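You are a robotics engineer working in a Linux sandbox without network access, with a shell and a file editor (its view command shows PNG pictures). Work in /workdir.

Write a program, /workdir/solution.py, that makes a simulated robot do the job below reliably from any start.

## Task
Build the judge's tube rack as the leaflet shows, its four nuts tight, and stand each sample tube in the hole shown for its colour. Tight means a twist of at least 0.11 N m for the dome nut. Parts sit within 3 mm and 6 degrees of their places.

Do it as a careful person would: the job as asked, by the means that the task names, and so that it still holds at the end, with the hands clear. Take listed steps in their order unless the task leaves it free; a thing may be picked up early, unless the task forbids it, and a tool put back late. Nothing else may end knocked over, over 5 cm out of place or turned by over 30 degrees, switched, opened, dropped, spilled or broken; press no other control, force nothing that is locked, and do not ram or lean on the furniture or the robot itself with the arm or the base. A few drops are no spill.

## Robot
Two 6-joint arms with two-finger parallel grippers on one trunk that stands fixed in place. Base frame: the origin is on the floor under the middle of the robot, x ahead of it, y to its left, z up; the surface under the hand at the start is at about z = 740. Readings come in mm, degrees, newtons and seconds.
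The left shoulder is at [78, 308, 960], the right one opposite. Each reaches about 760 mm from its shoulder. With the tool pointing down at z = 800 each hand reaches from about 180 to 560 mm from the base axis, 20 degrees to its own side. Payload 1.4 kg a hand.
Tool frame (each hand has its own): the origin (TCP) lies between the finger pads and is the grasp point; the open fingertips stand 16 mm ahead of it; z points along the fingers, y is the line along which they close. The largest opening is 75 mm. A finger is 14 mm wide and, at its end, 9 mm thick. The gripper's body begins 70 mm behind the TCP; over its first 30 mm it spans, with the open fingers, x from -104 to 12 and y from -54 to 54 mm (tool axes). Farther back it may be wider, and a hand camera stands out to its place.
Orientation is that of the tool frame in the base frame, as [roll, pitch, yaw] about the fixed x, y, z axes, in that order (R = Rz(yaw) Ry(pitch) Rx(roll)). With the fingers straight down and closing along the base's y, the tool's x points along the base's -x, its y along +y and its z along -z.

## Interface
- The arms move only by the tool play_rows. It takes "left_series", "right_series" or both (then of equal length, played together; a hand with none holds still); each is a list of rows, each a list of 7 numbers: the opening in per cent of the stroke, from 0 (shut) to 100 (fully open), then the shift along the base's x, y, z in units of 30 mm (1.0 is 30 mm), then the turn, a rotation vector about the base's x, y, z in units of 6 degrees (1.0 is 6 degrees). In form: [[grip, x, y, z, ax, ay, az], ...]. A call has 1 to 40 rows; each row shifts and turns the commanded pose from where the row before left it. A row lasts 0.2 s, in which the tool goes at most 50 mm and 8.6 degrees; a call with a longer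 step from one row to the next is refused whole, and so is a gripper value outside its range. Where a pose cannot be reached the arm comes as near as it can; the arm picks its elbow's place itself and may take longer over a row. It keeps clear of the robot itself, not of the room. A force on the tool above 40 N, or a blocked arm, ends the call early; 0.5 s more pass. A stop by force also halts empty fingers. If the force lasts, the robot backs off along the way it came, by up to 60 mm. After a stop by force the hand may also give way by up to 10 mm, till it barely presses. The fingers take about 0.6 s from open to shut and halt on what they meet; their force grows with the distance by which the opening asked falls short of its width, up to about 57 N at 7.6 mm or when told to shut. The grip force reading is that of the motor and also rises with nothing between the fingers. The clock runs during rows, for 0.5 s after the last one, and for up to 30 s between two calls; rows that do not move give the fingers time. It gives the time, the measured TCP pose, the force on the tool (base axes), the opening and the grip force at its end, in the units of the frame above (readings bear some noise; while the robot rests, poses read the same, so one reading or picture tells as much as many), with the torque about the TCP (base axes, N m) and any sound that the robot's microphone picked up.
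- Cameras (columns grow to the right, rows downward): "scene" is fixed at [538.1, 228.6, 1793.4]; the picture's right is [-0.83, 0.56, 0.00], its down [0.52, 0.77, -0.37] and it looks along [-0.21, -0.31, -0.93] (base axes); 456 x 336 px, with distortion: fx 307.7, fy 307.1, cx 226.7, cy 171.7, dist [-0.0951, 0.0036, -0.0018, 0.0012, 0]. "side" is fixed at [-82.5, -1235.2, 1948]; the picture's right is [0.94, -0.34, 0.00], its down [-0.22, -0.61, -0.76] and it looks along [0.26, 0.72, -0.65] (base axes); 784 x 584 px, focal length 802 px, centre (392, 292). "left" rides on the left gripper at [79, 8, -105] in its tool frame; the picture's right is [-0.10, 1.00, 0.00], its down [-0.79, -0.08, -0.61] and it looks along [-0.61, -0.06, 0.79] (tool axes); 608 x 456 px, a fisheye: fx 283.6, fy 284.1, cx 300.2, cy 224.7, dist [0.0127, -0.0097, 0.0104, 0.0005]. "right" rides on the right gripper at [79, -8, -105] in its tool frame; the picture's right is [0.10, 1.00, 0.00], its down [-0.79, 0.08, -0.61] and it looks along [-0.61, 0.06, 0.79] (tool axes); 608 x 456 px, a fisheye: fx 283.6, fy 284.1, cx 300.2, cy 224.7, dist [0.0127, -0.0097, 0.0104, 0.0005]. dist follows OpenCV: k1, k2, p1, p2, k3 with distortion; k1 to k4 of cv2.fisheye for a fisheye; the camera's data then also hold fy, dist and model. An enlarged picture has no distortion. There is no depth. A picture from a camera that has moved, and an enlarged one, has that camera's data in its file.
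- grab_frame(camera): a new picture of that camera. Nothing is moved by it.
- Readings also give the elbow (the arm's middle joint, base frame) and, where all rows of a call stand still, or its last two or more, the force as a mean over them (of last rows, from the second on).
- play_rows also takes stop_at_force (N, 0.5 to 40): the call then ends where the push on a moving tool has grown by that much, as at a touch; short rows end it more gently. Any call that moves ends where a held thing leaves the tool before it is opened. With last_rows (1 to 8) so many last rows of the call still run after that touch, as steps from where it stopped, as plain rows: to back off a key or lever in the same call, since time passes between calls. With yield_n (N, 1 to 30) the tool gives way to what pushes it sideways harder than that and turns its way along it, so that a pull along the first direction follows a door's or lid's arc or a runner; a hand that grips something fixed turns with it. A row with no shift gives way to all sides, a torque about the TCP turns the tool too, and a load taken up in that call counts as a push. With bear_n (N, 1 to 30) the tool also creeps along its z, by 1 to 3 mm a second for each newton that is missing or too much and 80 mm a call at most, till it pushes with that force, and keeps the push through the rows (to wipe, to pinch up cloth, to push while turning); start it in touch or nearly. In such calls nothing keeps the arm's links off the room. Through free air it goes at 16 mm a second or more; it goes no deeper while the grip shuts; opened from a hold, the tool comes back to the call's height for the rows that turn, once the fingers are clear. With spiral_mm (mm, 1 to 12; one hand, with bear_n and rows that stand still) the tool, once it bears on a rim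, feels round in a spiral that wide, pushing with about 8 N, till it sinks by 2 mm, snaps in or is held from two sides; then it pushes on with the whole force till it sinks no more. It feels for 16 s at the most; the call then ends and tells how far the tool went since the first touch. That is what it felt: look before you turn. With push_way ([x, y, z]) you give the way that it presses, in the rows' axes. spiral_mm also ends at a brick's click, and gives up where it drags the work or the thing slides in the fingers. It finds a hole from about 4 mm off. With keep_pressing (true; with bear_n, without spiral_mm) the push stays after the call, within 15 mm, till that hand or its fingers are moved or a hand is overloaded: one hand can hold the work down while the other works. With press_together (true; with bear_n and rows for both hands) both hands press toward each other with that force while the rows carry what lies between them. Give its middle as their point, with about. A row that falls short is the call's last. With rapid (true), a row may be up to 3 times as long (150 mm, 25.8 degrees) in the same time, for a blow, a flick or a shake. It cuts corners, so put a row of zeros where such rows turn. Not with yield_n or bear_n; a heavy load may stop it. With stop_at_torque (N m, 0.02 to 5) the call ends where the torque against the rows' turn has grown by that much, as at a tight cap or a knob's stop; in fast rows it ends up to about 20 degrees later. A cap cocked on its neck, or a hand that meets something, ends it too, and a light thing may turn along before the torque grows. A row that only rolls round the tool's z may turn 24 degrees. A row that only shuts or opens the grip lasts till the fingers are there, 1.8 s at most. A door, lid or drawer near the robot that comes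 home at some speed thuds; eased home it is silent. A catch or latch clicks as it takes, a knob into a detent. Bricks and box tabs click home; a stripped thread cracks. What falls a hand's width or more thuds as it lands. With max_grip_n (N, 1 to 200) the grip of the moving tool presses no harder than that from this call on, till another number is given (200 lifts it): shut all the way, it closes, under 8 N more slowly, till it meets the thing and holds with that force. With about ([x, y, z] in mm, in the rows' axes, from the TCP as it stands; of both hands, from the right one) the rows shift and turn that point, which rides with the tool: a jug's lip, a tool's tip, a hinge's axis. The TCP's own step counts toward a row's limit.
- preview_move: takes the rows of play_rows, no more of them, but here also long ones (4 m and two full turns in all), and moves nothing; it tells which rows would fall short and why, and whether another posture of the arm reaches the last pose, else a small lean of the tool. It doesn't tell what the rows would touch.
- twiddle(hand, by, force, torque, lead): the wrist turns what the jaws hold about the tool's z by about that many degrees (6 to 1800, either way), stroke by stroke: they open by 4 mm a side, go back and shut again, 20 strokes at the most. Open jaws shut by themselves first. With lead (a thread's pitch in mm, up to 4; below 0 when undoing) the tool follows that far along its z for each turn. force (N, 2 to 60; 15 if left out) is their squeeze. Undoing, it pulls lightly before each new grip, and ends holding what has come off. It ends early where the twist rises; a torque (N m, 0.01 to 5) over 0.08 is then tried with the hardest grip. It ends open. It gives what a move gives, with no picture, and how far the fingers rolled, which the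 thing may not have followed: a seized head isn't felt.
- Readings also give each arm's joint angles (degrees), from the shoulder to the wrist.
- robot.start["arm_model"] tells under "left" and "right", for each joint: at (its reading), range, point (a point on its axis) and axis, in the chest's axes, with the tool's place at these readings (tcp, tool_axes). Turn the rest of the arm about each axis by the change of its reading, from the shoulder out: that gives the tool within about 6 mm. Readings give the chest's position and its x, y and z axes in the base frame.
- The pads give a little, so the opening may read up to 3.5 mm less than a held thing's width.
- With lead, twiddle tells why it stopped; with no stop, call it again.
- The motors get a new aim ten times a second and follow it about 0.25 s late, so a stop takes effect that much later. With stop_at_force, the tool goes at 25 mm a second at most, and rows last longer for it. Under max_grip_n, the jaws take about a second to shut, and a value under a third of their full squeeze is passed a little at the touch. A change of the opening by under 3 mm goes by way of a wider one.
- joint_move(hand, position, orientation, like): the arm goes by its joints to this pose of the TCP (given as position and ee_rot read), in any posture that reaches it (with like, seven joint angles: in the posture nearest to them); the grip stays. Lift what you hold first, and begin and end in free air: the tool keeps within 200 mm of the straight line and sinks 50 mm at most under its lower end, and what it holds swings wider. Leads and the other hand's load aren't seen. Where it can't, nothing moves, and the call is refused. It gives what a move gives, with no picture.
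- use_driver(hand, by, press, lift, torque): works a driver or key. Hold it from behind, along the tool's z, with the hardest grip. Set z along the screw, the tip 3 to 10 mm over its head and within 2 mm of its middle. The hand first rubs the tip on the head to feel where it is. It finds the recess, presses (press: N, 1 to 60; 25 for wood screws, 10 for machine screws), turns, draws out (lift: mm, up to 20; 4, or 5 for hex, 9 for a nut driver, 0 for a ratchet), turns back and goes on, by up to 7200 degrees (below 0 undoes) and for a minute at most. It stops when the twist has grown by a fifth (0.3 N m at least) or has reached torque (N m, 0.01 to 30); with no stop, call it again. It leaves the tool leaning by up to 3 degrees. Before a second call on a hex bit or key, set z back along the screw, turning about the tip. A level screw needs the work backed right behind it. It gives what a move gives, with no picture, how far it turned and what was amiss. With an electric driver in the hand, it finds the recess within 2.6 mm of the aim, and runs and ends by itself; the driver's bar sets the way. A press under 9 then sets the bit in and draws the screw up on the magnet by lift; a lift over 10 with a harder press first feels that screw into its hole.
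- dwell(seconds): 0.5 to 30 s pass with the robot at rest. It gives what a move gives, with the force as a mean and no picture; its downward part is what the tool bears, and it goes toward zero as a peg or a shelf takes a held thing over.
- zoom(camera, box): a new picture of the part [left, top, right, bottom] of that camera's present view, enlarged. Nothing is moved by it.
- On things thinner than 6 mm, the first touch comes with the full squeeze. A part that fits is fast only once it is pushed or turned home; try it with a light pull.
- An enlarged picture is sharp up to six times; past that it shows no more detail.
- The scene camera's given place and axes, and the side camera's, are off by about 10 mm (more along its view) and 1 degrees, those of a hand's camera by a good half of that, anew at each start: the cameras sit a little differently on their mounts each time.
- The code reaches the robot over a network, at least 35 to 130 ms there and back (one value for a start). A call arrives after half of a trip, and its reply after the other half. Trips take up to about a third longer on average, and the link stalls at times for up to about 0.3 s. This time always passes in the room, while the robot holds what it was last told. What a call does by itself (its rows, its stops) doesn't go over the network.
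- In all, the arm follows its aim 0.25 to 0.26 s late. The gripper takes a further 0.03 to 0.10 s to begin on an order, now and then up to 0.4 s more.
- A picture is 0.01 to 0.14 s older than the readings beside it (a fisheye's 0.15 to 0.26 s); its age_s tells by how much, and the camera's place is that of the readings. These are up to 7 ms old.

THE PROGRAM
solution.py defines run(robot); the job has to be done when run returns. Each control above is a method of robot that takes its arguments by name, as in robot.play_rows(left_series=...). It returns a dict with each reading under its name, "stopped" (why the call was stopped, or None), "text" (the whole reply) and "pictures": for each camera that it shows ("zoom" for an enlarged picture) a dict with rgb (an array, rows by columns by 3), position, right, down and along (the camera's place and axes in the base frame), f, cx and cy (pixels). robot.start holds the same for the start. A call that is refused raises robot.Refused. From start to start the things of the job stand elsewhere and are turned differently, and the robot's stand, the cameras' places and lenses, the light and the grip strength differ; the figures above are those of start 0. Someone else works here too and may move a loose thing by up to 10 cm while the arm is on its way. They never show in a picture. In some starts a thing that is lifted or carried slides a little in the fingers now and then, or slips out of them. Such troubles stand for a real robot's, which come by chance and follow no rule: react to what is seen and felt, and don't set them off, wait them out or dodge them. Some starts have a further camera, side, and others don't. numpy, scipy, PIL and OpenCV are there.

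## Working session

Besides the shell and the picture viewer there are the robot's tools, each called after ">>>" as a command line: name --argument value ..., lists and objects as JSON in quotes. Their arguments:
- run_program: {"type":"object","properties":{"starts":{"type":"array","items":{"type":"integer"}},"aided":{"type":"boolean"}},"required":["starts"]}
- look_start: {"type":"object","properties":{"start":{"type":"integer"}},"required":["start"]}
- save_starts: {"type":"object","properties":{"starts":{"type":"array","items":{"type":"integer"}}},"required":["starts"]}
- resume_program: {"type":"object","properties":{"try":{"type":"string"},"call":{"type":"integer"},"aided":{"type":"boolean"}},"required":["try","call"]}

Start 0 reads:
time: 0.0
left_position: [291.7, 415.1, 973.6]
left_ee_rot: [179.5, 0.1, -179.8]
left_contact_force: [-0.1, 0.9, 1.0]
left_moment: [0.0, 0.03, -0.01]
left_opening: 74.8
left_grip_force: 0.1
left_joint angles: [-22.5, 5.5, 0.0, 100.2, 74.0, 90.4, -22.2]
left_elbow: [99.8, 318.8, 1221.0]
right_position: [298.9, -258.0, 1011.5]
right_ee_rot: [-180.0, -0.1, 180.0]
right_contact_force: [0.2, -1.5, 1.5]
right_moment: [0.03, 0.02, 0.01]
right_opening: 75.0
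right_grip_force: 0.1
right_joint angles: [8.4, 3.4, 0.0, 93.9, 82.8, 89.9, 8.4]
right_elbow: [93.0, -293.3, 1224.8]
chest position: [0.1, -0.0, 960.1]
chest axes: [[1.0, -0.0002, 0.0], [0.0002, 1.0, 0.0], [0.0, 0.0, 1.0]]
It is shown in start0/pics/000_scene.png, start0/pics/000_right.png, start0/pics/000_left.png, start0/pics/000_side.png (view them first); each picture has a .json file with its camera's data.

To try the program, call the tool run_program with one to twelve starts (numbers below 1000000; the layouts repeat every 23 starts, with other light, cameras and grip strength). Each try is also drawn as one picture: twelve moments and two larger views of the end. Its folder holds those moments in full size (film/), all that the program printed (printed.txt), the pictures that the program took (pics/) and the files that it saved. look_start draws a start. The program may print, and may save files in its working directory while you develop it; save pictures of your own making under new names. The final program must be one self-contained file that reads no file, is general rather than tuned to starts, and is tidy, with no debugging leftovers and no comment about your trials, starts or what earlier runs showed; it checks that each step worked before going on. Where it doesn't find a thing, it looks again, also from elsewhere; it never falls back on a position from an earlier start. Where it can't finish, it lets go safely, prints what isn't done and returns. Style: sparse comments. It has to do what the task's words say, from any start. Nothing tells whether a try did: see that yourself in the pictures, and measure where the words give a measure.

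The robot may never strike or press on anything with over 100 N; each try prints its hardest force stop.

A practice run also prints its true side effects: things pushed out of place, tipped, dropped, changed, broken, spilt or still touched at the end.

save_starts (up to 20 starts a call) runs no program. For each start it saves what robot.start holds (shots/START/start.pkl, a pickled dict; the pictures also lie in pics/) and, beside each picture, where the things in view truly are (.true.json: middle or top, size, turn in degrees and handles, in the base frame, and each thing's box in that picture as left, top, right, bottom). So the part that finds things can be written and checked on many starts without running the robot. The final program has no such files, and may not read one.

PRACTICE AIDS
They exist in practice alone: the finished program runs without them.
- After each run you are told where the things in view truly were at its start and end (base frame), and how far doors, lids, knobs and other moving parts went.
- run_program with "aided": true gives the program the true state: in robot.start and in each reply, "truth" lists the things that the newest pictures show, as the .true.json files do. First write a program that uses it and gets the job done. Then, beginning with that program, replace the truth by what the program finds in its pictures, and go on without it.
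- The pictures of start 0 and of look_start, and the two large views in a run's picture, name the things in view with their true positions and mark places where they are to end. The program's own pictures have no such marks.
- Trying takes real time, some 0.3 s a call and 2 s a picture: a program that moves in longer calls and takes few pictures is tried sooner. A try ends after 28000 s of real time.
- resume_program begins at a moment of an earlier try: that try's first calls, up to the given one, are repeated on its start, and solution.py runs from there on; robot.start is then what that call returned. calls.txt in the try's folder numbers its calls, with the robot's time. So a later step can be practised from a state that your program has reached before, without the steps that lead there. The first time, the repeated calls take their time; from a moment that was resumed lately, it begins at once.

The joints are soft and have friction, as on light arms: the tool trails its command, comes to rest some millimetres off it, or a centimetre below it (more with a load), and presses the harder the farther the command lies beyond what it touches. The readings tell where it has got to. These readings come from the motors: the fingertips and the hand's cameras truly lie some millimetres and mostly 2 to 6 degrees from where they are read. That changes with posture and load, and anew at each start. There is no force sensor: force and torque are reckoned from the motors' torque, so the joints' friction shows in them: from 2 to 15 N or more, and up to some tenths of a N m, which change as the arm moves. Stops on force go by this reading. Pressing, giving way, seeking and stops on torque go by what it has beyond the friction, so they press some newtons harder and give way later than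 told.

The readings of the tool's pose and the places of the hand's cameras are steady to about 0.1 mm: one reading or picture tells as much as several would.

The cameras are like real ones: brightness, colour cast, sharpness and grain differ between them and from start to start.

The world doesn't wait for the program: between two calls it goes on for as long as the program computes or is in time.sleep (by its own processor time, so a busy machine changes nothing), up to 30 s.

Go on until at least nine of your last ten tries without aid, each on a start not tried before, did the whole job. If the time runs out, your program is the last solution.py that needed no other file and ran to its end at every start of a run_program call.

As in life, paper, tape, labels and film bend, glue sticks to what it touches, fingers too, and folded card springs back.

```bash
cd /workdir; ls -laR . | head -50; for f in start0/pics/*.json; do echo $f; cat $f; echo; done; nproc; free -g; python3 -c "import cv2, scipy, numpy; print(cv2.__version__, scipy.__version__, numpy.__version__)"
```

```text
.:
total 16
drwxr-xr-x  4 agent agent 4096 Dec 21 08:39 .
drwxr-xr-x 22 root  root  4096 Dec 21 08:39 ..
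drwxr-xr-x  2 agent agent 4096 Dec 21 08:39 pics
drwxr-xr-x  3 agent agent 4096 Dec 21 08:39 start0

./pics:
total 8
drwxr-xr-x 2 agent agent 4096 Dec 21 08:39 .
drwxr-xr-x 4 agent agent 4096 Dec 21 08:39 ..

./start0:
total 12
drwxr-xr-x 3 agent agent 4096 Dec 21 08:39 .
drwxr-xr-x 4 agent agent 4096 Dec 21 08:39 ..
drwxr-xr-x 2 agent agent 4096 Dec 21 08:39 pics

./start0/pics:
total 1592
drwxr-xr-x 2 agent agent   4096 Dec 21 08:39 .
drwxr-xr-x 3 agent agent   4096 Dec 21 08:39 ..
-rw-r--r-- 1 agent agent    270 Jan  1  1970 000_left.json
-rw-r--r-- 1 agent agent 376360 Jan  1  1970 000_left.png
-rw-r--r-- 1 agent agent    273 Jan  1  1970 000_right.json
-rw-r--r-- 1 agent agent 378078 Jan  1  1970 000_right.png
-rw-r--r-- 1 agent agent    275 Jan  1  1970 000_scene.json
-rw-r--r-- 1 agent agent 230881 Jan  1  1970 000_scene.png
-rw-r--r-- 1 agent agent    197 Jan  1  1970 000_side.json
-rw-r--r-- 1 agent agent 611878 Jan  1  1970 000_side.png
start0/pics/000_left.json
{"position": [212.0, 421.5, 1078.6], "right": [0.092, 0.9958, 0.0083], "down": [0.7863, -0.0778, 0.6129], "along": [0.6109, -0.0498, -0.79], "f": 283.6, "cx": 300.2, "cy": 224.7, "fy": 284.1, "dist": [0.0127, -0.0097, 0.0104, 0.0005], "model": "fisheye", "age_s": 0.247}
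start0/pics/000_right.json
{"position": [219.6, -264.9, 1115.7], "right": [-0.0986, 0.9952, 0.0004], "down": [0.7884, 0.0779, 0.6102], "along": [0.6072, 0.0606, -0.7922], "f": 283.6, "cx": 300.2, "cy": 224.7, "fy": 284.1, "dist": [0.0127, -0.0097, 0.0104, 0.0005], "model": "fisheye", "age_s": 0.215}
start0/pics/000_scene.json
{"position": [538.1, 228.6, 1793.4], "right": [-0.8279, 0.5608, 0.0], "down": [0.5199, 0.7675, -0.3749], "along": [-0.2103, -0.3104, -0.9271], "f": 307.7, "cx": 226.7, "cy": 171.7, "fy": 307.1, "dist": [-0.0951, 0.0036, -0.0018, 0.0012, 0], "model": "radial", "age_s": 0.117}
start0/pics/000_side.json
{"position": [-82.5, -1235.2, 1948.0], "right": [0.9415, -0.337, 0.0], "down": [-0.2178, -0.6084, -0.7632], "along": [0.2572, 0.7185, -0.6462], "f": 802.3, "cx": 392.0, "cy": 292.0, "age_s": 0.112}
2
               total        used        free      shared  buff/cache   available
Mem:               3           0           3           0           0           3
Swap:              0           0           0
4.12.0 1.16.1 2.3.5
```

View /workdir/start0/pics/000_scene.png

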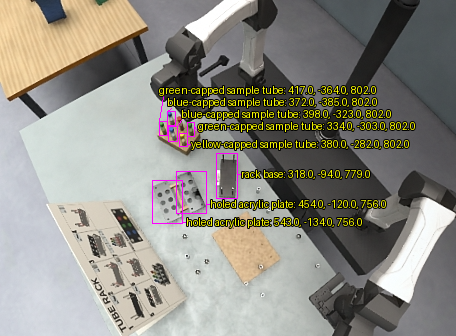

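View /workdir/start0/pics/000_side.png

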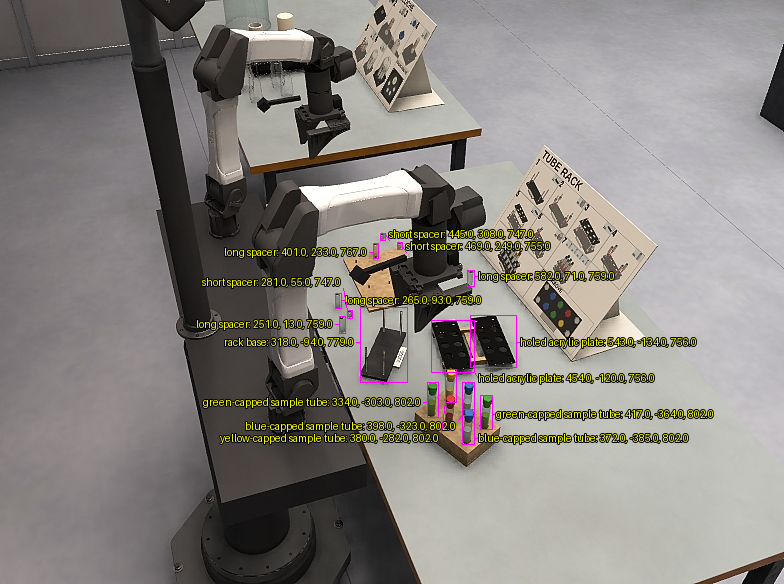

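View /workdir/start0/pics/000_left.png

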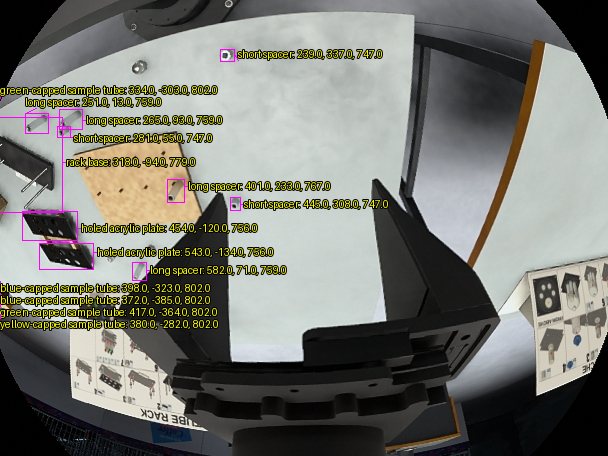

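View /workdir/start0/pics/000_right.png

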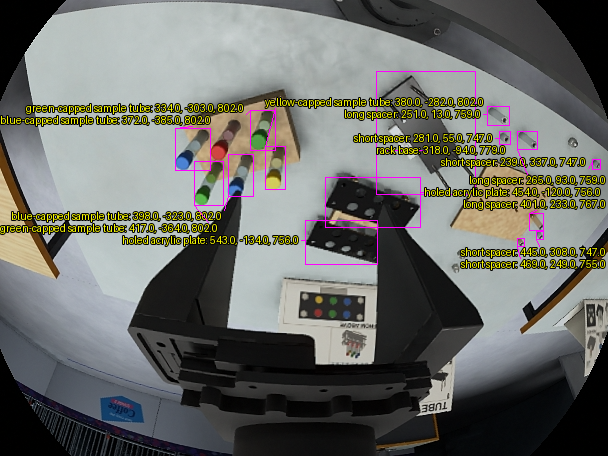

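>>> save_starts --starts '[0,1,2,3,4,5,6,7,8,9,10,11]'

```text
shots/0: start.pkl, pics/000_scene.true.json, pics/000_right.true.json, pics/000_left.true.json, pics/000_side.true.json
shots/1: start.pkl, pics/000_scene.true.json, pics/000_right.true.json, pics/000_left.true.json, pics/000_side.true.json
shots/2: start.pkl, pics/000_scene.true.json, pics/000_right.true.json, pics/000_left.true.json, pics/000_side.true.json
shots/3: start.pkl, pics/000_scene.true.json, pics/000_right.true.json, pics/000_left.true.json, pics/000_side.true.json
shots/4: start.pkl, pics/000_scene.true.json, pics/000_right.true.json, pics/000_left.true.json, pics/000_side.true.json
shots/5: start.pkl, pics/000_scene.true.json, pics/000_right.true.json, pics/000_left.true.json, pics/000_side.true.json
shots/6: start.pkl, pics/000_scene.true.json, pics/000_right.true.json, pics/000_left.true.json, pics/000_side.true.json
shots/7: start.pkl, pics/000_scene.true.json, pics/000_right.true.json, pics/000_left.true.json, pics/000_side.true.json
shots/8: start.pkl, pics/000_scene.true.json, pics/000_right.true.json, pics/000_left.true.json, pics/000_side.true.json
shots/9: start.pkl, pics/000_scene.true.json, pics/000_right.true.json, pics/000_left.true.json, pics/000_side.true.json
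shots/10: start.pkl, pics/000_scene.true.json, pics/000_right.true.json, pics/000_left.true.json, pics/000_side.true.json
shots/11: start.pkl, pics/000_scene.true.json, pics/000_right.true.json, pics/000_left.true.json, pics/000_side.true.json
```

```bash
cd /workdir; ls -R shots/0; for f in shots/0/pics/*.true.json; do echo $f; cat $f; echo; done; python3 -c "
import pickle
s=pickle.load(open('shots/0/start.pkl','rb'))
for k,v in s.items():
    if k=='pictures':
        for c,p in v.items(): print(c,{a:(b if a!='rgb' else b.shape) for a,b in p.items()})
    else: print(k,repr(v))
"
```

```text
shots/0:
pics
start.pkl

shots/0/pics:
000_left.json
000_left.png
000_left.true.json
000_right.json
000_right.png
000_right.true.json
000_scene.json
000_scene.png
000_scene.true.json
000_side.json
000_side.png
000_side.true.json
shots/0/pics/000_left.true.json
{"time_s": 0.0, "things": [{"name": "rack base", "centre": [318.0, -94.0, 779.0], "size": [148.0, 72.0, 79.0], "yaw": 54.0, "tilt": 0, "foot_top_z": [740.0, 819.0], "box": [-29, 117, 62, 212]}, {"name": "short spacer", "centre": [239.0, 337.0, 747.0], "size": [12.0, 12.0, 14.0], "yaw": -73.0, "tilt": 0, "foot_top_z": [740.0, 754.0], "box": [220, 49, 234, 61]}, {"name": "long spacer", "centre": [251.0, 13.0, 759.0], "size": [12.0, 12.0, 38.0], "yaw": -38.0, "tilt": 0, "foot_top_z": [740.0, 778.0], "box": [25, 113, 48, 133]}, {"name": "short spacer", "centre": [445.0, 308.0, 747.0], "size": [12.0, 12.0, 14.0], "yaw": -146.0, "tilt": 0, "foot_top_z": [740.0, 754.0], "box": [230, 197, 240, 210]}, {"name": "long spacer", "centre": [265.0, 93.0, 759.0], "size": [12.0, 12.0, 38.0], "yaw": 119.0, "tilt": 0, "foot_top_z": [740.0, 778.0], "box": [59, 109, 82, 129]}, {"name": "short spacer", "centre": [469.0, 249.0, 755.0], "size": [12.0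, 12.0, 14.0], "yaw": 118.0, "tilt": 0, "foot_top_z": [748.0, 762.0]}, {"name": "long spacer", "centre": [401.0, 233.0, 767.0], "size": [12.0, 12.0, 38.0], "yaw": -117.0, "tilt": 0, "foot_top_z": [748.0, 786.0], "box": [167, 179, 184, 202]}, {"name": "short spacer", "centre": [281.0, 55.0, 747.0], "size": [12.0, 12.0, 14.0], "yaw": -158.0, "tilt": 0, "foot_top_z": [740.0, 754.0], "box": [57, 126, 70, 137]}, {"name": "long spacer", "centre": [582.0, 71.0, 759.0], "size": [12.0, 12.0, 38.0], "yaw": -133.0, "tilt": 0, "foot_top_z": [740.0, 778.0], "box": [132, 262, 146, 280]}, {"name": "holed acrylic plate", "centre": [454.0, -120.0, 756.0], "size": [148.0, 58.0, 4.0], "yaw": -99.0, "tilt": 0, "foot_top_z": [754.0, 758.0], "box": [22, 211, 77, 240]}, {"name": "holed acrylic plate", "centre": [543.0, -134.0, 756.0], "size": [148.0, 58.0, 4.0], "yaw": -99.0, "tilt": 0, "foot_top_z": [754.0, 758.0], "box": [39, 243, 93, 269]}, {"name": "blue-capped sample tube", "centre": [398.0, -323.0, 802.0], "size": [17.0, 17.0, 112.0], "yaw": -65.0, "tilt": 0, "foot_top_z": [746.0, 858.0], "box": [-29, 218, -10, 243]}, {"name": "blue-capped sample tube", "centre": [372.0, -385.0, 802.0], "size": [17.0, 17.0, 112.0], "yaw": -65.0, "tilt": 0, "foot_top_z": [746.0, 858.0], "box": [-29, 210, -26, 217]}, {"name": "green-capped sample tube", "centre": [334.0, -303.0, 802.0], "size": [17.0, 17.0, 112.0], "yaw": -65.0, "tilt": 0, "foot_top_z": [746.0, 858.0], "box": [-29, 192, -22, 205]}, {"name": "green-capped sample tube", "centre": [417.0, -364.0, 802.0], "size": [17.0, 17.0, 112.0], "yaw": -65.0, "tilt": 0, "foot_top_z": [746.0, 858.0], "box": [-29, 225, -13, 247]}, {"name": "yellow-capped sample tube", "centre": [380.0, -282.0, 802.0], "size": [17.0, 17.0, 112.0], "yaw": -65.0, "tilt": 0, "foot_top_z":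 [746.0, 858.0], "box": [-29, 208, -8, 238]}]}
shots/0/pics/000_right.true.json
{"time_s": 0.0, "things": [{"name": "rack base", "centre": [318.0, -94.0, 779.0], "size": [148.0, 72.0, 79.0], "yaw": 54.0, "tilt": 0, "foot_top_z": [740.0, 819.0], "box": [376, 71, 475, 194]}, {"name": "short spacer", "centre": [239.0, 337.0, 747.0], "size": [12.0, 12.0, 14.0], "yaw": -73.0, "tilt": 0, "foot_top_z": [740.0, 754.0], "box": [592, 159, 600, 169]}, {"name": "long spacer", "centre": [251.0, 13.0, 759.0], "size": [12.0, 12.0, 38.0], "yaw": -38.0, "tilt": 0, "foot_top_z": [740.0, 778.0], "box": [487, 106, 509, 125]}, {"name": "short spacer", "centre": [445.0, 308.0, 747.0], "size": [12.0, 12.0, 14.0], "yaw": -146.0, "tilt": 0, "foot_top_z": [740.0, 754.0], "box": [536, 231, 543, 239]}, {"name": "long spacer", "centre": [265.0, 93.0, 759.0], "size": [12.0, 12.0, 38.0], "yaw": 119.0, "tilt": 0, "foot_top_z": [740.0, 778.0], "box": [517, 131, 537, 149]}, {"name": "short spacer", "centre": [469.0, 249.0, 755.0], "size": [12.0, 12.0, 14.0], "yaw": 118.0, "tilt": 0, "foot_top_z": [748.0, 762.0], "box": [517, 238, 524, 246]}, {"name": "long spacer", "centre": [401.0, 233.0, 767.0], "size": [12.0, 12.0, 38.0], "yaw": -117.0, "tilt": 0, "foot_top_z": [748.0, 786.0], "box": [529, 213, 543, 230]}, {"name": "short spacer", "centre": [281.0, 55.0, 747.0], "size": [12.0, 12.0, 14.0], "yaw": -158.0, "tilt": 0, "foot_top_z": [740.0, 754.0], "box": [499, 131, 510, 144]}, {"name": "long spacer", "centre": [582.0, 71.0, 759.0], "size": [12.0, 12.0, 38.0], "yaw": -133.0, "tilt": 0, "foot_top_z": [740.0, 778.0]}, {"name": "holed acrylic plate", "centre": [454.0, -120.0, 756.0], "size": [148.0, 58.0, 4.0], "yaw": -99.0, "tilt": 0, "foot_top_z": [754.0, 758.0], "box": [325, 177, 420, 227]}, {"name": "holed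 acrylic plate", "centre": [543.0, -134.0, 756.0], "size": [148.0, 58.0, 4.0], "yaw": -99.0, "tilt": 0, "foot_top_z": [754.0, 758.0], "box": [305, 220, 377, 264]}, {"name": "blue-capped sample tube", "centre": [398.0, -323.0, 802.0], "size": [17.0, 17.0, 112.0], "yaw": -65.0, "tilt": 0, "foot_top_z": [746.0, 858.0], "box": [228, 154, 253, 196]}, {"name": "blue-capped sample tube", "centre": [372.0, -385.0, 802.0], "size": [17.0, 17.0, 112.0], "yaw": -65.0, "tilt": 0, "foot_top_z": [746.0, 858.0], "box": [175, 128, 210, 170]}, {"name": "green-capped sample tube", "centre": [334.0, -303.0, 802.0], "size": [17.0, 17.0, 112.0], "yaw": -65.0, "tilt": 0, "foot_top_z": [746.0, 858.0], "box": [250, 110, 275, 150]}, {"name": "green-capped sample tube", "centre": [417.0, -364.0, 802.0], "size": [17.0, 17.0, 112.0], "yaw": -65.0, "tilt": 0, "foot_top_z": [746.0, 858.0], "box": [194, 161, 223, 205]}, {"name": "yellow-capped sample tube", "centre": [380.0, -282.0, 802.0], "size": [17.0, 17.0, 112.0], "yaw": -65.0, "tilt": 0, "foot_top_z": [746.0, 858.0], "box": [265, 146, 285, 189]}]}
shots/0/pics/000_scene.true.json
{"time_s": 0.0, "things": [{"name": "rack base", "centre": [318.0, -94.0, 779.0], "size": [148.0, 72.0, 79.0], "yaw": 54.0, "tilt": 0, "foot_top_z": [740.0, 819.0], "box": [216, 153, 237, 198]}, {"name": "short spacer", "centre": [239.0, 337.0, 747.0], "size": [12.0, 12.0, 14.0], "yaw": -73.0, "tilt": 0, "foot_top_z": [740.0, 754.0]}, {"name": "long spacer", "centre": [251.0, 13.0, 759.0], "size": [12.0, 12.0, 38.0], "yaw": -38.0, "tilt": 0, "foot_top_z": [740.0, 778.0]}, {"name": "short spacer", "centre": [445.0, 308.0, 747.0], "size": [12.0, 12.0, 14.0], "yaw": -146.0, "tilt": 0, "foot_top_z": [740.0, 754.0]}, {"name": "long spacer", "centre": [265.0, 93.0, 759.0], "size":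 [12.0, 12.0, 38.0], "yaw": 119.0, "tilt": 0, "foot_top_z": [740.0, 778.0]}, {"name": "short spacer", "centre": [469.0, 249.0, 755.0], "size": [12.0, 12.0, 14.0], "yaw": 118.0, "tilt": 0, "foot_top_z": [748.0, 762.0]}, {"name": "long spacer", "centre": [401.0, 233.0, 767.0], "size": [12.0, 12.0, 38.0], "yaw": -117.0, "tilt": 0, "foot_top_z": [748.0, 786.0]}, {"name": "short spacer", "centre": [281.0, 55.0, 747.0], "size": [12.0, 12.0, 14.0], "yaw": -158.0, "tilt": 0, "foot_top_z": [740.0, 754.0]}, {"name": "long spacer", "centre": [582.0, 71.0, 759.0], "size": [12.0, 12.0, 38.0], "yaw": -133.0, "tilt": 0, "foot_top_z": [740.0, 778.0]}, {"name": "holed acrylic plate", "centre": [454.0, -120.0, 756.0], "size": [148.0, 58.0, 4.0], "yaw": -99.0, "tilt": 0, "foot_top_z": [754.0, 758.0], "box": [176, 171, 206, 213]}, {"name": "holed acrylic plate", "centre": [543.0, -134.0, 756.0], "size": [148.0, 58.0, 4.0], "yaw": -99.0, "tilt": 0, "foot_top_z": [754.0, 758.0], "box": [152, 180, 182, 223]}, {"name": "blue-capped sample tube", "centre": [398.0, -323.0, 802.0], "size": [17.0, 17.0, 112.0], "yaw": -65.0, "tilt": 0, "foot_top_z": [746.0, 858.0], "box": [168, 126, 177, 141]}, {"name": "blue-capped sample tube", "centre": [372.0, -385.0, 802.0], "size": [17.0, 17.0, 112.0], "yaw": -65.0, "tilt": 0, "foot_top_z": [746.0, 858.0], "box": [167, 111, 175, 125]}, {"name": "green-capped sample tube", "centre": [334.0, -303.0, 802.0], "size": [17.0, 17.0, 112.0], "yaw": -65.0, "tilt": 0, "foot_top_z": [746.0, 858.0], "box": [187, 122, 194, 136]}, {"name": "green-capped sample tube", "centre": [417.0, -364.0, 802.0], "size": [17.0, 17.0, 112.0], "yaw": -65.0, "tilt": 0, "foot_top_z": [746.0, 858.0], "box": [159, 121, 167, 135]}, {"name": "yellow-capped sample tube", "centre": [380.0, -282.0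, 802.0], "size": [17.0, 17.0, 112.0], "yaw": -65.0, "tilt": 0, "foot_top_z": [746.0, 858.0], "box": [179, 133, 187, 146]}]}
shots/0/pics/000_side.true.json
{"time_s": 0.0, "things": [{"name": "rack base", "centre": [318.0, -94.0, 779.0], "size": [148.0, 72.0, 79.0], "yaw": 54.0, "tilt": 0, "foot_top_z": [740.0, 819.0], "box": [360, 307, 407, 382]}, {"name": "short spacer", "centre": [239.0, 337.0, 747.0], "size": [12.0, 12.0, 14.0], "yaw": -73.0, "tilt": 0, "foot_top_z": [740.0, 754.0]}, {"name": "long spacer", "centre": [251.0, 13.0, 759.0], "size": [12.0, 12.0, 38.0], "yaw": -38.0, "tilt": 0, "foot_top_z": [740.0, 778.0], "box": [339, 316, 345, 333]}, {"name": "short spacer", "centre": [445.0, 308.0, 747.0], "size": [12.0, 12.0, 14.0], "yaw": -146.0, "tilt": 0, "foot_top_z": [740.0, 754.0], "box": [380, 233, 385, 240]}, {"name": "long spacer", "centre": [265.0, 93.0, 759.0], "size": [12.0, 12.0, 38.0], "yaw": 119.0, "tilt": 0, "foot_top_z": [740.0, 778.0], "box": [335, 293, 341, 308]}, {"name": "short spacer", "centre": [469.0, 249.0, 755.0], "size": [12.0, 12.0, 14.0], "yaw": 118.0, "tilt": 0, "foot_top_z": [748.0, 762.0], "box": [397, 242, 402, 249]}, {"name": "long spacer", "centre": [401.0, 233.0, 767.0], "size": [12.0, 12.0, 38.0], "yaw": -117.0, "tilt": 0, "foot_top_z": [748.0, 786.0], "box": [373, 243, 378, 258]}, {"name": "short spacer", "centre": [281.0, 55.0, 747.0], "size": [12.0, 12.0, 14.0], "yaw": -158.0, "tilt": 0, "foot_top_z": [740.0, 754.0], "box": [347, 310, 352, 318]}, {"name": "long spacer", "centre": [582.0, 71.0, 759.0], "size": [12.0, 12.0, 38.0], "yaw": -133.0, "tilt": 0, "foot_top_z": [740.0, 778.0], "box": [467, 270, 474, 286]}, {"name": "holed acrylic plate", "centre": [454.0, -120.0, 756.0], "size": [148.0, 58.0, 4.0], "yaw": -99.0, "tilt":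 0, "foot_top_z": [754.0, 758.0], "box": [431, 320, 474, 372]}, {"name": "holed acrylic plate", "centre": [543.0, -134.0, 756.0], "size": [148.0, 58.0, 4.0], "yaw": -99.0, "tilt": 0, "foot_top_z": [754.0, 758.0], "box": [470, 315, 516, 367]}, {"name": "blue-capped sample tube", "centre": [398.0, -323.0, 802.0], "size": [17.0, 17.0, 112.0], "yaw": -65.0, "tilt": 0, "foot_top_z": [746.0, 858.0], "box": [462, 382, 474, 415]}, {"name": "blue-capped sample tube", "centre": [372.0, -385.0, 802.0], "size": [17.0, 17.0, 112.0], "yaw": -65.0, "tilt": 0, "foot_top_z": [746.0, 858.0], "box": [462, 409, 474, 444]}, {"name": "green-capped sample tube", "centre": [334.0, -303.0, 802.0], "size": [17.0, 17.0, 112.0], "yaw": -65.0, "tilt": 0, "foot_top_z": [746.0, 858.0], "box": [427, 382, 438, 417]}, {"name": "green-capped sample tube", "centre": [417.0, -364.0, 802.0], "size": [17.0, 17.0, 112.0], "yaw": -65.0, "tilt": 0, "foot_top_z": [746.0, 858.0], "box": [480, 395, 492, 429]}, {"name": "yellow-capped sample tube", "centre": [380.0, -282.0, 802.0], "size": [17.0, 17.0, 112.0], "yaw": -65.0, "tilt": 0, "foot_top_z": [746.0, 858.0], "box": [445, 369, 456, 402]}]}
stopped None
text 'time: 0.0\nleft_position: [291.7, 415.1, 973.6]\nleft_ee_rot: [179.5, 0.1, -179.8]\nleft_contact_force: [-0.1, 0.9, 1.0]\nleft_moment: [0.0, 0.03, -0.01]\nleft_opening: 74.8\nleft_grip_force: 0.1\nleft_joint angles: [-22.5, 5.5, 0.0, 100.2, 74.0, 90.4, -22.2]\nleft_elbow: [99.8, 318.8, 1221.0]\nright_position: [298.9, -258.0, 1011.5]\nright_ee_rot: [-180.0, -0.1, 180.0]\nright_contact_force: [0.2, -1.5, 1.5]\nright_moment: [0.03, 0.02, 0.01]\nright_opening: 75.0\nright_grip_force: 0.1\nright_joint angles: [8.4, 3.4, 0.0, 93.9, 82.8, 89.9, 8.4]\nright_elbow: [93.0, -293.3, 1224.8]\nchest position: [0.1, -0.0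, 960.1]\nchest axes: [[1.0, -0.0002, 0.0], [0.0002, 1.0, 0.0], [0.0, 0.0, 1.0]]'
time 0.0
left_position [291.7, 415.1, 973.6]
left_ee_rot [179.5, 0.1, -179.8]
left_contact_force [-0.1, 0.9, 1.0]
left_moment [0.0, 0.03, -0.01]
left_opening 74.8
left_grip_force 0.1
left_joint angles [-22.5, 5.5, 0.0, 100.2, 74.0, 90.4, -22.2]
left_elbow [99.8, 318.8, 1221.0]
right_position [298.9, -258.0, 1011.5]
right_ee_rot [-180.0, -0.1, 180.0]
right_contact_force [0.2, -1.5, 1.5]
right_moment [0.03, 0.02, 0.01]
right_opening 75.0
right_grip_force 0.1
right_joint angles [8.4, 3.4, 0.0, 93.9, 82.8, 89.9, 8.4]
right_elbow [93.0, -293.3, 1224.8]
chest position [0.1, -0.0, 960.1]
chest axes [[1.0, -0.0002, 0.0], [0.0002, 1.0, 0.0], [0.0, 0.0, 1.0]]
scene {'position': array([ 538.1,  228.6, 1793.4]), 'right': array([-0.8279,  0.5608,  0.    ]), 'down': array([ 0.5199,  0.7675, -0.3749]), 'along': array([-0.2103, -0.3104, -0.9271]), 'f': 307.7, 'cx': 226.7, 'cy': 171.7, 'fy': 307.1, 'dist': array([-0.0951,  0.0036, -0.0018,  0.0012,  0.    ]), 'model': 'radial', 'age_s': 0.117, 'rgb': (336, 456, 3)}
right {'position': array([ 219.6, -264.9, 1115.7]), 'right': array([-9.860e-02,  9.952e-01,  4.000e-04]), 'down': array([0.7884, 0.0779, 0.6102]), 'along': array([ 0.6072,  0.0606, -0.7922]), 'f': 283.6, 'cx': 300.2, 'cy': 224.7, 'fy': 284.1, 'dist': array([ 0.0127, -0.0097,  0.0104,  0.0005]), 'model': 'fisheye', 'age_s': 0.215, 'rgb': (456, 608, 3)}
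left {'position': array([ 212. ,  421.5, 1078.6]), 'right': array([0.092 , 0.9958, 0.0083]), 'down': array([ 0.7863, -0.0778,  0.6129]), 'along': array([ 0.6109, -0.0498, -0.79  ]), 'f': 283.6, 'cx': 300.2, 'cy': 224.7, 'fy': 284.1, 'dist': array([ 0.0127, -0.0097,  0.0104,  0.0005]), 'model': 'fisheye', 'age_s': 0.247, 'rgb': (456, 608, 3)}
side {'position': array([  -82.5, -1235.2,  1948. ]), 'right': array([ 0.9415, -0.337 ,  0.    ]), 'down': array([-0.2178, -0.6084, -0.7632]), 'along': array([ 0.2572,  0.7185, -0.6462]), 'f': 802.3, 'cx': 392.0, 'cy': 292.0, 'age_s': 0.112, 'rgb': (584, 784, 3)}
arm_model {'left': {'at': [-22.47, 5.51, 0.0, 100.23, 73.96, 90.43, -22.23], 'range': [[-148.0, 173.0], [-88.0, 118.0], [0.0, 0.0], [2.0, 175.0], [-88.0, 88.0], [2.0, 178.0], [-118.0, 118.0]], 'point': [[60.0, 300.0, -40.9], [78.5, 307.6, 0.0], [78.5, 307.6, 0.0], [101.9, 317.3, 262.8], [334.9, 413.6, 254.1], [371.7, 428.9, 180.3], [335.3, 414.1, 144.8]], 'axis': [[0.0, 0.0, -1.0], [-0.3821, 0.9241, 0.0], [0.0, 0.0, 0.0], [-0.3821, 0.9241, 0.0], [-0.3821, 0.9241, 0.0], [0.9241, 0.3821, 0.0054], [-0.0022, -0.009, 1.0]], 'slides': [False, False, False, False, False, False, False], 'tcp': [291.6, 415.1, 13.7], 'tool_axes': [[-1.0, -0.0042, -0.0022], [-0.0042, 1.0, 0.009], [0.0022, 0.009, -1.0]]}, 'right': {'at': [8.43, 3.45, 0.0, 93.9, 82.76, 89.94, 8.44], 'range': [[-148.0, 173.0], [-88.0, 118.0], [0.0, 0.0], [2.0, 175.0], [-88.0, 88.0], [2.0, 178.0], [-118.0, 118.0]], 'point': [[60.0, -300.0, -40.9], [79.8, -297.0, 0.0], [79.8, -297.0, 0.0], [95.5, -294.7, 263.5], [343.4, -258.0, 291.7], [382.4, -252.2, 217.6], [343.2, -258.0, 182.4]], 'axis': [[0.0, 0.0, 1.0], [-0.1466, 0.9892, 0.0], [0.0, 0.0, 0.0], [-0.1466, 0.9892, 0.0], [-0.1466, 0.9892, 0.0], [-0.9892, -0.1466, 0.0019],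 [-0.0021, 0.0008, -1.0]], 'slides': [False, False, False, False, False, False, False], 'tcp': [299.0, -257.9, 51.5], 'tool_axes': [[-1.0, 0.0002, 0.0021], [0.0002, 1.0, 0.0008], [-0.0021, 0.0008, -1.0]]}}
```

>>> look_start --start 1

```text
time: 0.0
left_position: [303.6, 140.4, 975.2]
left_ee_rot: [180.0, 0.1, 179.8]
left_contact_force: [-0.6, 0.5, 0.8]
left_moment: [0.01, 0.0, -0.03]
left_opening: 75.1
left_grip_force: 0.1
left_joint angles: [29.1, 12.3, 0.0, 92.0, 75.6, 90.0, 28.9]
left_elbow: [126.8, 264.1, 1217.8]
right_position: [310.3, -125.8, 975.3]
right_ee_rot: [-179.8, 0.2, -179.9]
right_contact_force: [-0.8, -0.7, -0.2]
right_moment: [-0.05, 0.01, -0.01]
right_opening: 74.9
right_grip_force: 0.0
right_joint angles: [30.8, 15.3, 0.0, 88.3, 76.4, 90.2, 30.7]
right_elbow: [135.7, -255.4, 1214.0]
chest position: [-0.1, 0.0, 960.1]
chest axes: [[1.0, -0.0002, 0.0], [0.0002, 1.0, 0.0], [0.0, 0.0, 1.0]]
pictures: runs/002_start1/pics/000_scene.png, runs/002_start1/pics/000_right.png, runs/002_start1/pics/000_left.png, runs/002_start1/pics/000_side.png
```

View /workdir/runs/002_start1/pics/000_side.png

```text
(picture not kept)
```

```bash
cd /workdir; mkdir -p dev; cat > dev/mont.py <<'EOF'
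import sys, cv2, numpy as np
def mont(files, cols, out, scale=1.0):
    ims=[cv2.imread(f) if isinstance(f,str) else f for f in files]
    ims=[i for i in ims if i is not None]
    if scale!=1: ims=[cv2.resize(i,None,fx=scale,fy=scale,interpolation=cv2.INTER_CUBIC if scale>1 else cv2.INTER_AREA) for i in ims]
    h=max(i.shape[0] for i in ims); w=max(i.shape[1] for i in ims)
    rows=(len(ims)+cols-1)//cols
    M=np.zeros((rows*h,cols*w,3),np.uint8)
    for k,i in enumerate(ims):
        r,c=divmod(k,cols); M[r*h:r*h+i.shape[0],c*w:c*w+i.shape[1]]=i
    cv2.imwrite(out,M)
if __name__=='__main__':
    mont(sys.argv[4:],int(sys.argv[2]),sys.argv[1],float(sys.argv[3]))
EOF
python3 dev/mont.py dev/m.png 4 1 $(for i in 0 1 2 3 4 5 6 7 8 9 10 11; do echo shots/$i/pics/000_scene.png; done)
```

```text
(no output)
```

View /workdir/dev/m.png

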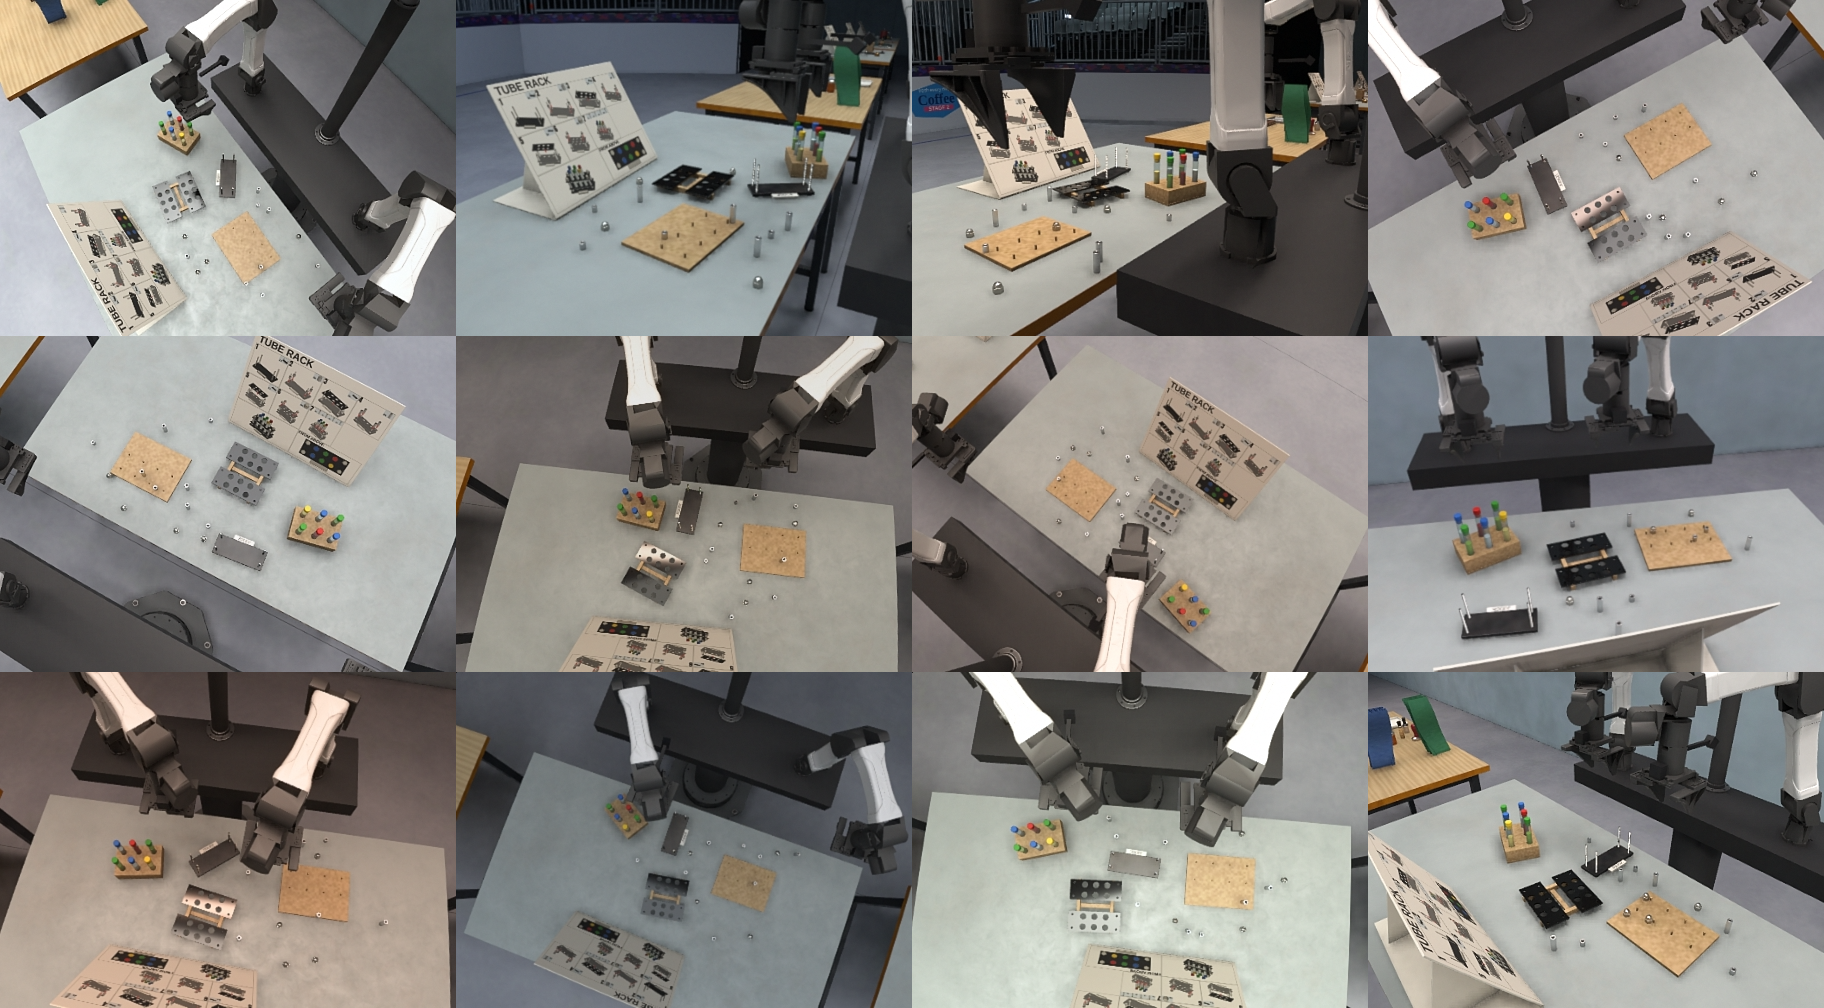

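>>> save_starts --starts '[12,13,14,15,16,17,18,19,20,21,22]'

```text
shots/12: start.pkl, pics/000_scene.true.json, pics/000_right.true.json, pics/000_left.true.json, pics/000_side.true.json
shots/13: start.pkl, pics/000_scene.true.json, pics/000_right.true.json, pics/000_left.true.json, pics/000_side.true.json
shots/14: start.pkl, pics/000_scene.true.json, pics/000_right.true.json, pics/000_left.true.json, pics/000_side.true.json
shots/15: start.pkl, pics/000_scene.true.json, pics/000_right.true.json, pics/000_left.true.json, pics/000_side.true.json
shots/16: start.pkl, pics/000_scene.true.json, pics/000_right.true.json, pics/000_left.true.json, pics/000_side.true.json
shots/17: start.pkl, pics/000_scene.true.json, pics/000_right.true.json, pics/000_left.true.json, pics/000_side.true.json
shots/18: start.pkl, pics/000_scene.true.json, pics/000_right.true.json, pics/000_left.true.json, pics/000_side.true.json
shots/19: start.pkl, pics/000_scene.true.json, pics/000_right.true.json, pics/000_left.true.json, pics/000_side.true.json
shots/20: start.pkl, pics/000_scene.true.json, pics/000_right.true.json, pics/000_left.true.json, pics/000_side.true.json
shots/21: start.pkl, pics/000_scene.true.json, pics/000_right.true.json, pics/000_left.true.json, pics/000_side.true.json
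shots/22: start.pkl, pics/000_scene.true.json, pics/000_right.true.json, pics/000_left.true.json, pics/000_side.true.json
```

```bash
cd /workdir; python3 dev/mont.py dev/m.png 4 1 $(for i in 12 13 14 15 16 17 18 19 20 21 22; do echo shots/$i/pics/000_scene.png; done)
cat > dev/tab.py <<'EOF'
import json,glob,pickle
for s in range(23):
    T={}
    for f in glob.glob(f'shots/{s}/pics/*.true.json'):
        for t in json.load(open(f))['things']:
            T[(t['name'],tuple(t['centre']))]=t
    st=pickle.load(open(f'shots/{s}/start.pkl','rb'))
    print('---',s,st['left_position'],st['right_position'],st['chest position'], list(st['pictures']))
    d={}
    for (n,c),t in T.items(): d.setdefault(n,[]).append(f"({c[0]:.0f},{c[1]:.0f},{t['foot_top_z'][0]:.0f}|{t['yaw']:.0f})" if 'spacer' not in n else f"({c[0]:.0f},{c[1]:.0f},{t['foot_top_z'][0]:.0f})")
    for n in d: 
        if 'tube' not in n or 'yellow' in n: print('  ',n,' '.join(d[n]))
EOF
python3 dev/tab.py
```

```text
--- 0 [291.7, 415.1, 973.6] [298.9, -258.0, 1011.5] [0.1, -0.0, 960.1] ['scene', 'right', 'left', 'side']
   rack base (318,-94,740|54)
   short spacer (239,337,740) (445,308,740) (469,249,748) (281,55,740)
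   long spacer (251,13,740) (265,93,740) (401,233,748) (582,71,740)
   holed acrylic plate (454,-120,754|-99) (543,-134,754|-99)
   yellow-capped sample tube (380,-282,746|-65)
--- 1 [303.6, 140.4, 975.2] [310.3, -125.8, 975.3] [-0.1, 0.0, 960.1] ['scene', 'right', 'left', 'side']
   rack base (352,1,740|-148)
   short spacer (483,324,748) (601,416,740) (313,214,740) (675,289,740)
   long spacer (293,168,740) (317,287,740) (396,205,748) (618,201,740)
   holed acrylic plate (508,63,754|-92) (598,60,754|-92)
   yellow-capped sample tube (346,-136,746|-68)
--- 2 [247.3, 472.1, 1017.9] [269.3, -445.7, 974.0] [0.1, -0.0, 960.0] ['scene', 'right', 'left', 'side']
   rack base (704,-208,740|99)
   short spacer (557,101,740) (666,162,740) (352,11,740) (526,366,748)
   long spacer (667,78,740) (324,288,740) (346,255,740) (633,267,740)
   holed acrylic plate (570,-11,754|-102) (658,-30,754|-102)
   yellow-capped sample tube (466,-110,746|-106)
--- 3 [293.6, 407.2, 972.1] [304.1, -250.0, 975.4] [0.0, -0.0, 959.9] ['scene', 'right', 'left', 'side']
   rack base (395,-150,740|174)
   short spacer (373,41,740) (588,199,740) (316,-4,740) (317,108,740)
   long spacer (338,191,740) (608,32,740) (699,92,740) (677,47,740)
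   holed acrylic plate (526,-65,754|-92) (616,-68,754|-92)
   yellow-capped sample tube (442,-276,746|-107)
--- 4 [293.1, 411.8, 974.1] [217.8, -502.9, 1027.7] [-0.1, 0.0, 959.8] ['scene', 'right', 'left', 'side']
   rack base (450,-150,740|96)
   short spacer (496,154,748) (765,114,740) (468,-36,740) (534,401,740)
   long spacer (516,206,748) (540,71,740) (673,224,740) (490,41,740)
   holed acrylic plate (614,-58,754|-91) (704,-59,754|-91)
   yellow-capped sample tube (614,-261,746|-78)
--- 5 [265.0, 67.2, 975.3] [334.1, -210.9, 975.1] [0.0, -0.1, 960.0] ['scene', 'right', 'left', 'side']
   rack base (405,-133,740|-5)
   short spacer (560,-57,740) (357,19,740) (348,213,740) (644,160,740)
   long spacer (335,77,740) (717,34,740) (532,174,748) (524,-44,740)
   holed acrylic plate (575,-196,754|-110) (660,-227,754|-110)
   yellow-capped sample tube (460,-238,746|-97)
--- 6 [268.4, 453.0, 975.0] [300.3, -146.5, 975.5] [0.1, -0.0, 960.1] ['scene', 'right', 'left', 'side']
   rack base (466,-94,740|92)
   short spacer (542,340,740) (480,282,748) (386,79,740) (579,55,740)
   long spacer (535,59,740) (723,277,740) (502,19,740) (684,132,740)
   holed acrylic plate (573,-74,754|-86) (663,-68,754|-86)
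   yellow-capped sample tube (420,-273,746|-102)
--- 7 [318.0, 101.6, 975.3] [339.1, -201.9, 975.4] [0.1, -0.1, 960.0] ['scene', 'right', 'left', 'side']
   rack base (622,-178,740|-91)
   short spacer (327,-3,740) (417,325,748) (604,93,740) (445,285,748)
   long spacer (350,142,740) (621,24,740) (490,404,740) (689,49,740)
   holed acrylic plate (429,4,754|-81) (518,18,754|-81)
   yellow-capped sample tube (407,-164,746|-66)
--- 8 [344.6, 194.0, 975.4] [266.1, -62.8, 974.9] [-0.2, 0.0, 960.0] ['scene', 'right', 'left', 'side']
   rack base (335,39,740|-50)
   short spacer (470,363,748) (293,165,740) (373,150,740) (234,372,740)
   long spacer (568,152,740) (260,301,740) (467,547,740) (350,203,740)
   holed acrylic plate (477,53,754|-99) (566,38,754|-99)
   yellow-capped sample tube (410,-125,746|-80)
--- 9 [253.8, 465.6, 1019.2] [311.5, -121.7, 1004.0] [0.0, 0.1, 960.1] ['scene', 'right', 'left', 'side']
   rack base (416,-36,740|-179)
   short spacer (721,212,740) (374,205,740) (550,-138,740) (390,273,740)
   long spacer (339,394,740) (534,41,740) (408,82,740) (489,281,748)
   holed acrylic plate (597,-6,754|-81) (686,8,754|-81)
   yellow-capped sample tube (461,-203,746|-121)
--- 10 [273.6, 190.6, 1027.6] [256.4, -93.1, 1012.9] [-0.1, -0.2, 960.0] ['scene', 'right', 'left', 'side']
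   rack base (415,47,740|-94)
   short spacer (606,254,740) (344,-12,740) (535,65,740) (349,131,740)
   long spacer (459,438,740) (505,366,748) (599,213,740) (295,-38,740)
   holed acrylic plate (505,-57,754|-88) (595,-53,754|-88)
   yellow-capped sample tube (387,-181,746|-74)
--- 11 [317.1, 104.9, 975.4] [295.5, -155.5, 975.2] [0.0, 0.0, 960.1] ['scene', 'right', 'left', 'side']
   rack base (361,-54,740|-179)
   short spacer (335,17,740) (439,369,740) (606,111,740) (333,-167,740)
   long spacer (394,18,740) (657,78,740) (343,90,740) (350,302,740)
   holed acrylic plate (512,-19,754|-100) (600,-35,754|-100)
   yellow-capped sample tube (541,-255,746|-114)
--- 12 [291.6, 415.7, 972.8] [339.1, -200.8, 975.6] [-0.1, 0.0, 959.8] ['scene', 'right', 'left', 'side']
   rack base (476,-115,740|-75)
   short spacer (723,148,740) (395,6,740) (652,144,740) (738,93,740)
   long spacer (416,98,740) (440,37,740) (599,51,748) (680,-14,740)
   holed acrylic plate (642,-135,754|-105) (729,-158,754|-105)
   yellow-capped sample tube (458,-331,746|-97)
--- 13 [289.6, 419.2, 1005.5] [323.9, -271.6, 975.1] [0.1, -0.0, 960.0] ['scene', 'right', 'left', 'side']
   rack base (413,-125,740|29)
   short spacer (580,342,740) (451,63,740) (585,85,738) (574,-227,740)
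   long spacer (349,263,740) (619,256,740) (755,36,740) (358,205,740)
   holed acrylic plate (574,-20,754|-97) (663,-30,754|-97)
   yellow-capped sample tube (490,-301,746|-118)
--- 14 [302.4, 390.7, 972.6] [288.3, -270.2, 975.2] [-0.0, 0.0, 960.0] ['scene', 'right', 'left', 'side']
   rack base (576,-339,740|-38)
   short spacer (593,57,740) (401,315,740) (307,324,740) (513,84,740)
   long spacer (553,133,740) (401,281,740) (293,40,740) (621,14,740)
   holed acrylic plate (434,-75,754|-107) (520,-101,754|-107)
   yellow-capped sample tube (393,-282,746|-109)
--- 15 [286.4, 422.8, 972.1] [227.7, -494.5, 975.4] [-0.1, 0.1, 960.0] ['scene', 'right', 'left', 'side']
   rack base (466,-448,740|28)
   short spacer (355,187,740) (658,-75,740) (655,99,740) (355,124,740)
   long spacer (499,31,740) (481,356,740) (496,243,748) (505,201,748)
   holed acrylic plate (512,-70,754|-94) (601,-77,754|-94)
   yellow-capped sample tube (514,-218,746|-53)
--- 16 [291.0, 411.8, 972.7] [308.2, -246.6, 1015.7] [0.2, 0.1, 960.0] ['scene', 'right', 'left', 'side']
   rack base (665,-182,740|105)
   short spacer (473,-24,740) (495,238,748) (489,381,748) (656,250,740)
   long spacer (335,168,740) (412,45,740) (617,289,740) (400,112,740)
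   holed acrylic plate (586,65,754|-100) (675,50,754|-100)
   yellow-capped sample tube (454,-178,746|-101)
--- 17 [303.1, 138.9, 975.2] [304.8, -136.8, 975.3] [-0.0, 0.1, 959.8] ['scene', 'right', 'left', 'side']
   rack base (361,-53,740|-105)
   short spacer (299,333,740) (455,169,748) (614,273,740) (667,127,740)
   long spacer (655,89,740) (284,234,740) (536,101,740) (437,320,738)
   holed acrylic plate (494,-21,754|-103) (582,-41,754|-103)
   yellow-capped sample tube (442,-245,746|-62)
--- 18 [339.3, 272.2, 975.2] [272.4, -19.6, 975.7] [0.1, 0.1, 960.1] ['scene', 'right', 'left', 'side']
   rack base (331,187,740|-2)
   short spacer (268,322,740) (402,251,748) (397,64,740) (385,105,740)
   long spacer (611,344,740) (464,485,740) (270,58,740) (386,-32,740)
   holed acrylic plate (469,115,754|-80) (558,131,754|-80)
   yellow-capped sample tube (351,-130,746|-84)
--- 19 [253.7, 475.8, 975.5] [270.1, -452.7, 1001.7] [-0.0, 0.0, 960.1] ['scene', 'right', 'left', 'side']
   rack base (349,-119,740|97)
   short spacer (591,242,740) (448,261,740) (414,102,740) (611,390,740)
   long spacer (375,118,740) (582,296,740) (398,508,740) (424,165,740)
   holed acrylic plate (555,8,754|-74) (641,33,754|-74)
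   yellow-capped sample tube (549,-154,746|-114)
--- 20 [296.8, 296.2, 975.1] [306.6, -375.5, 971.9] [0.1, 0.0, 960.1] ['scene', 'right', 'left', 'side']
   rack base (386,123,740|-86)
   short spacer (693,215,740) (572,374,740) (319,348,740) (345,290,740)
   long spacer (462,122,740) (603,364,740) (521,185,740) (360,451,740)
   holed acrylic plate (531,68,754|-95) (621,59,754|-95)
   yellow-capped sample tube (353,-90,746|-84)
--- 21 [307.4, 130.0, 975.7] [334.6, -209.4, 975.2] [-0.0, 0.1, 959.9] ['scene', 'right', 'left', 'side']
   rack base (326,-66,740|56)
   short spacer (653,257,740) (336,200,740) (577,220,740) (652,128,740)
   long spacer (417,290,748) (277,317,740) (425,75,740) (515,-93,740)
   holed acrylic plate (510,28,754|-102) (598,9,754|-102)
   yellow-capped sample tube (506,-159,746|-99)
--- 22 [310.4, 122.6, 1001.8] [301.8, -142.7, 975.1] [-0.2, -0.0, 960.0] ['scene', 'right', 'left', 'side']
   rack base (620,-152,740|-164)
   short spacer (642,131,740) (571,114,740) (691,56,740) (468,-77,740)
   long spacer (431,241,748) (441,70,740) (428,-11,740) (281,246,740)
   holed acrylic plate (520,5,754|-90) (610,5,754|-90)
   yellow-capped sample tube (440,-142,746|-68)
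```

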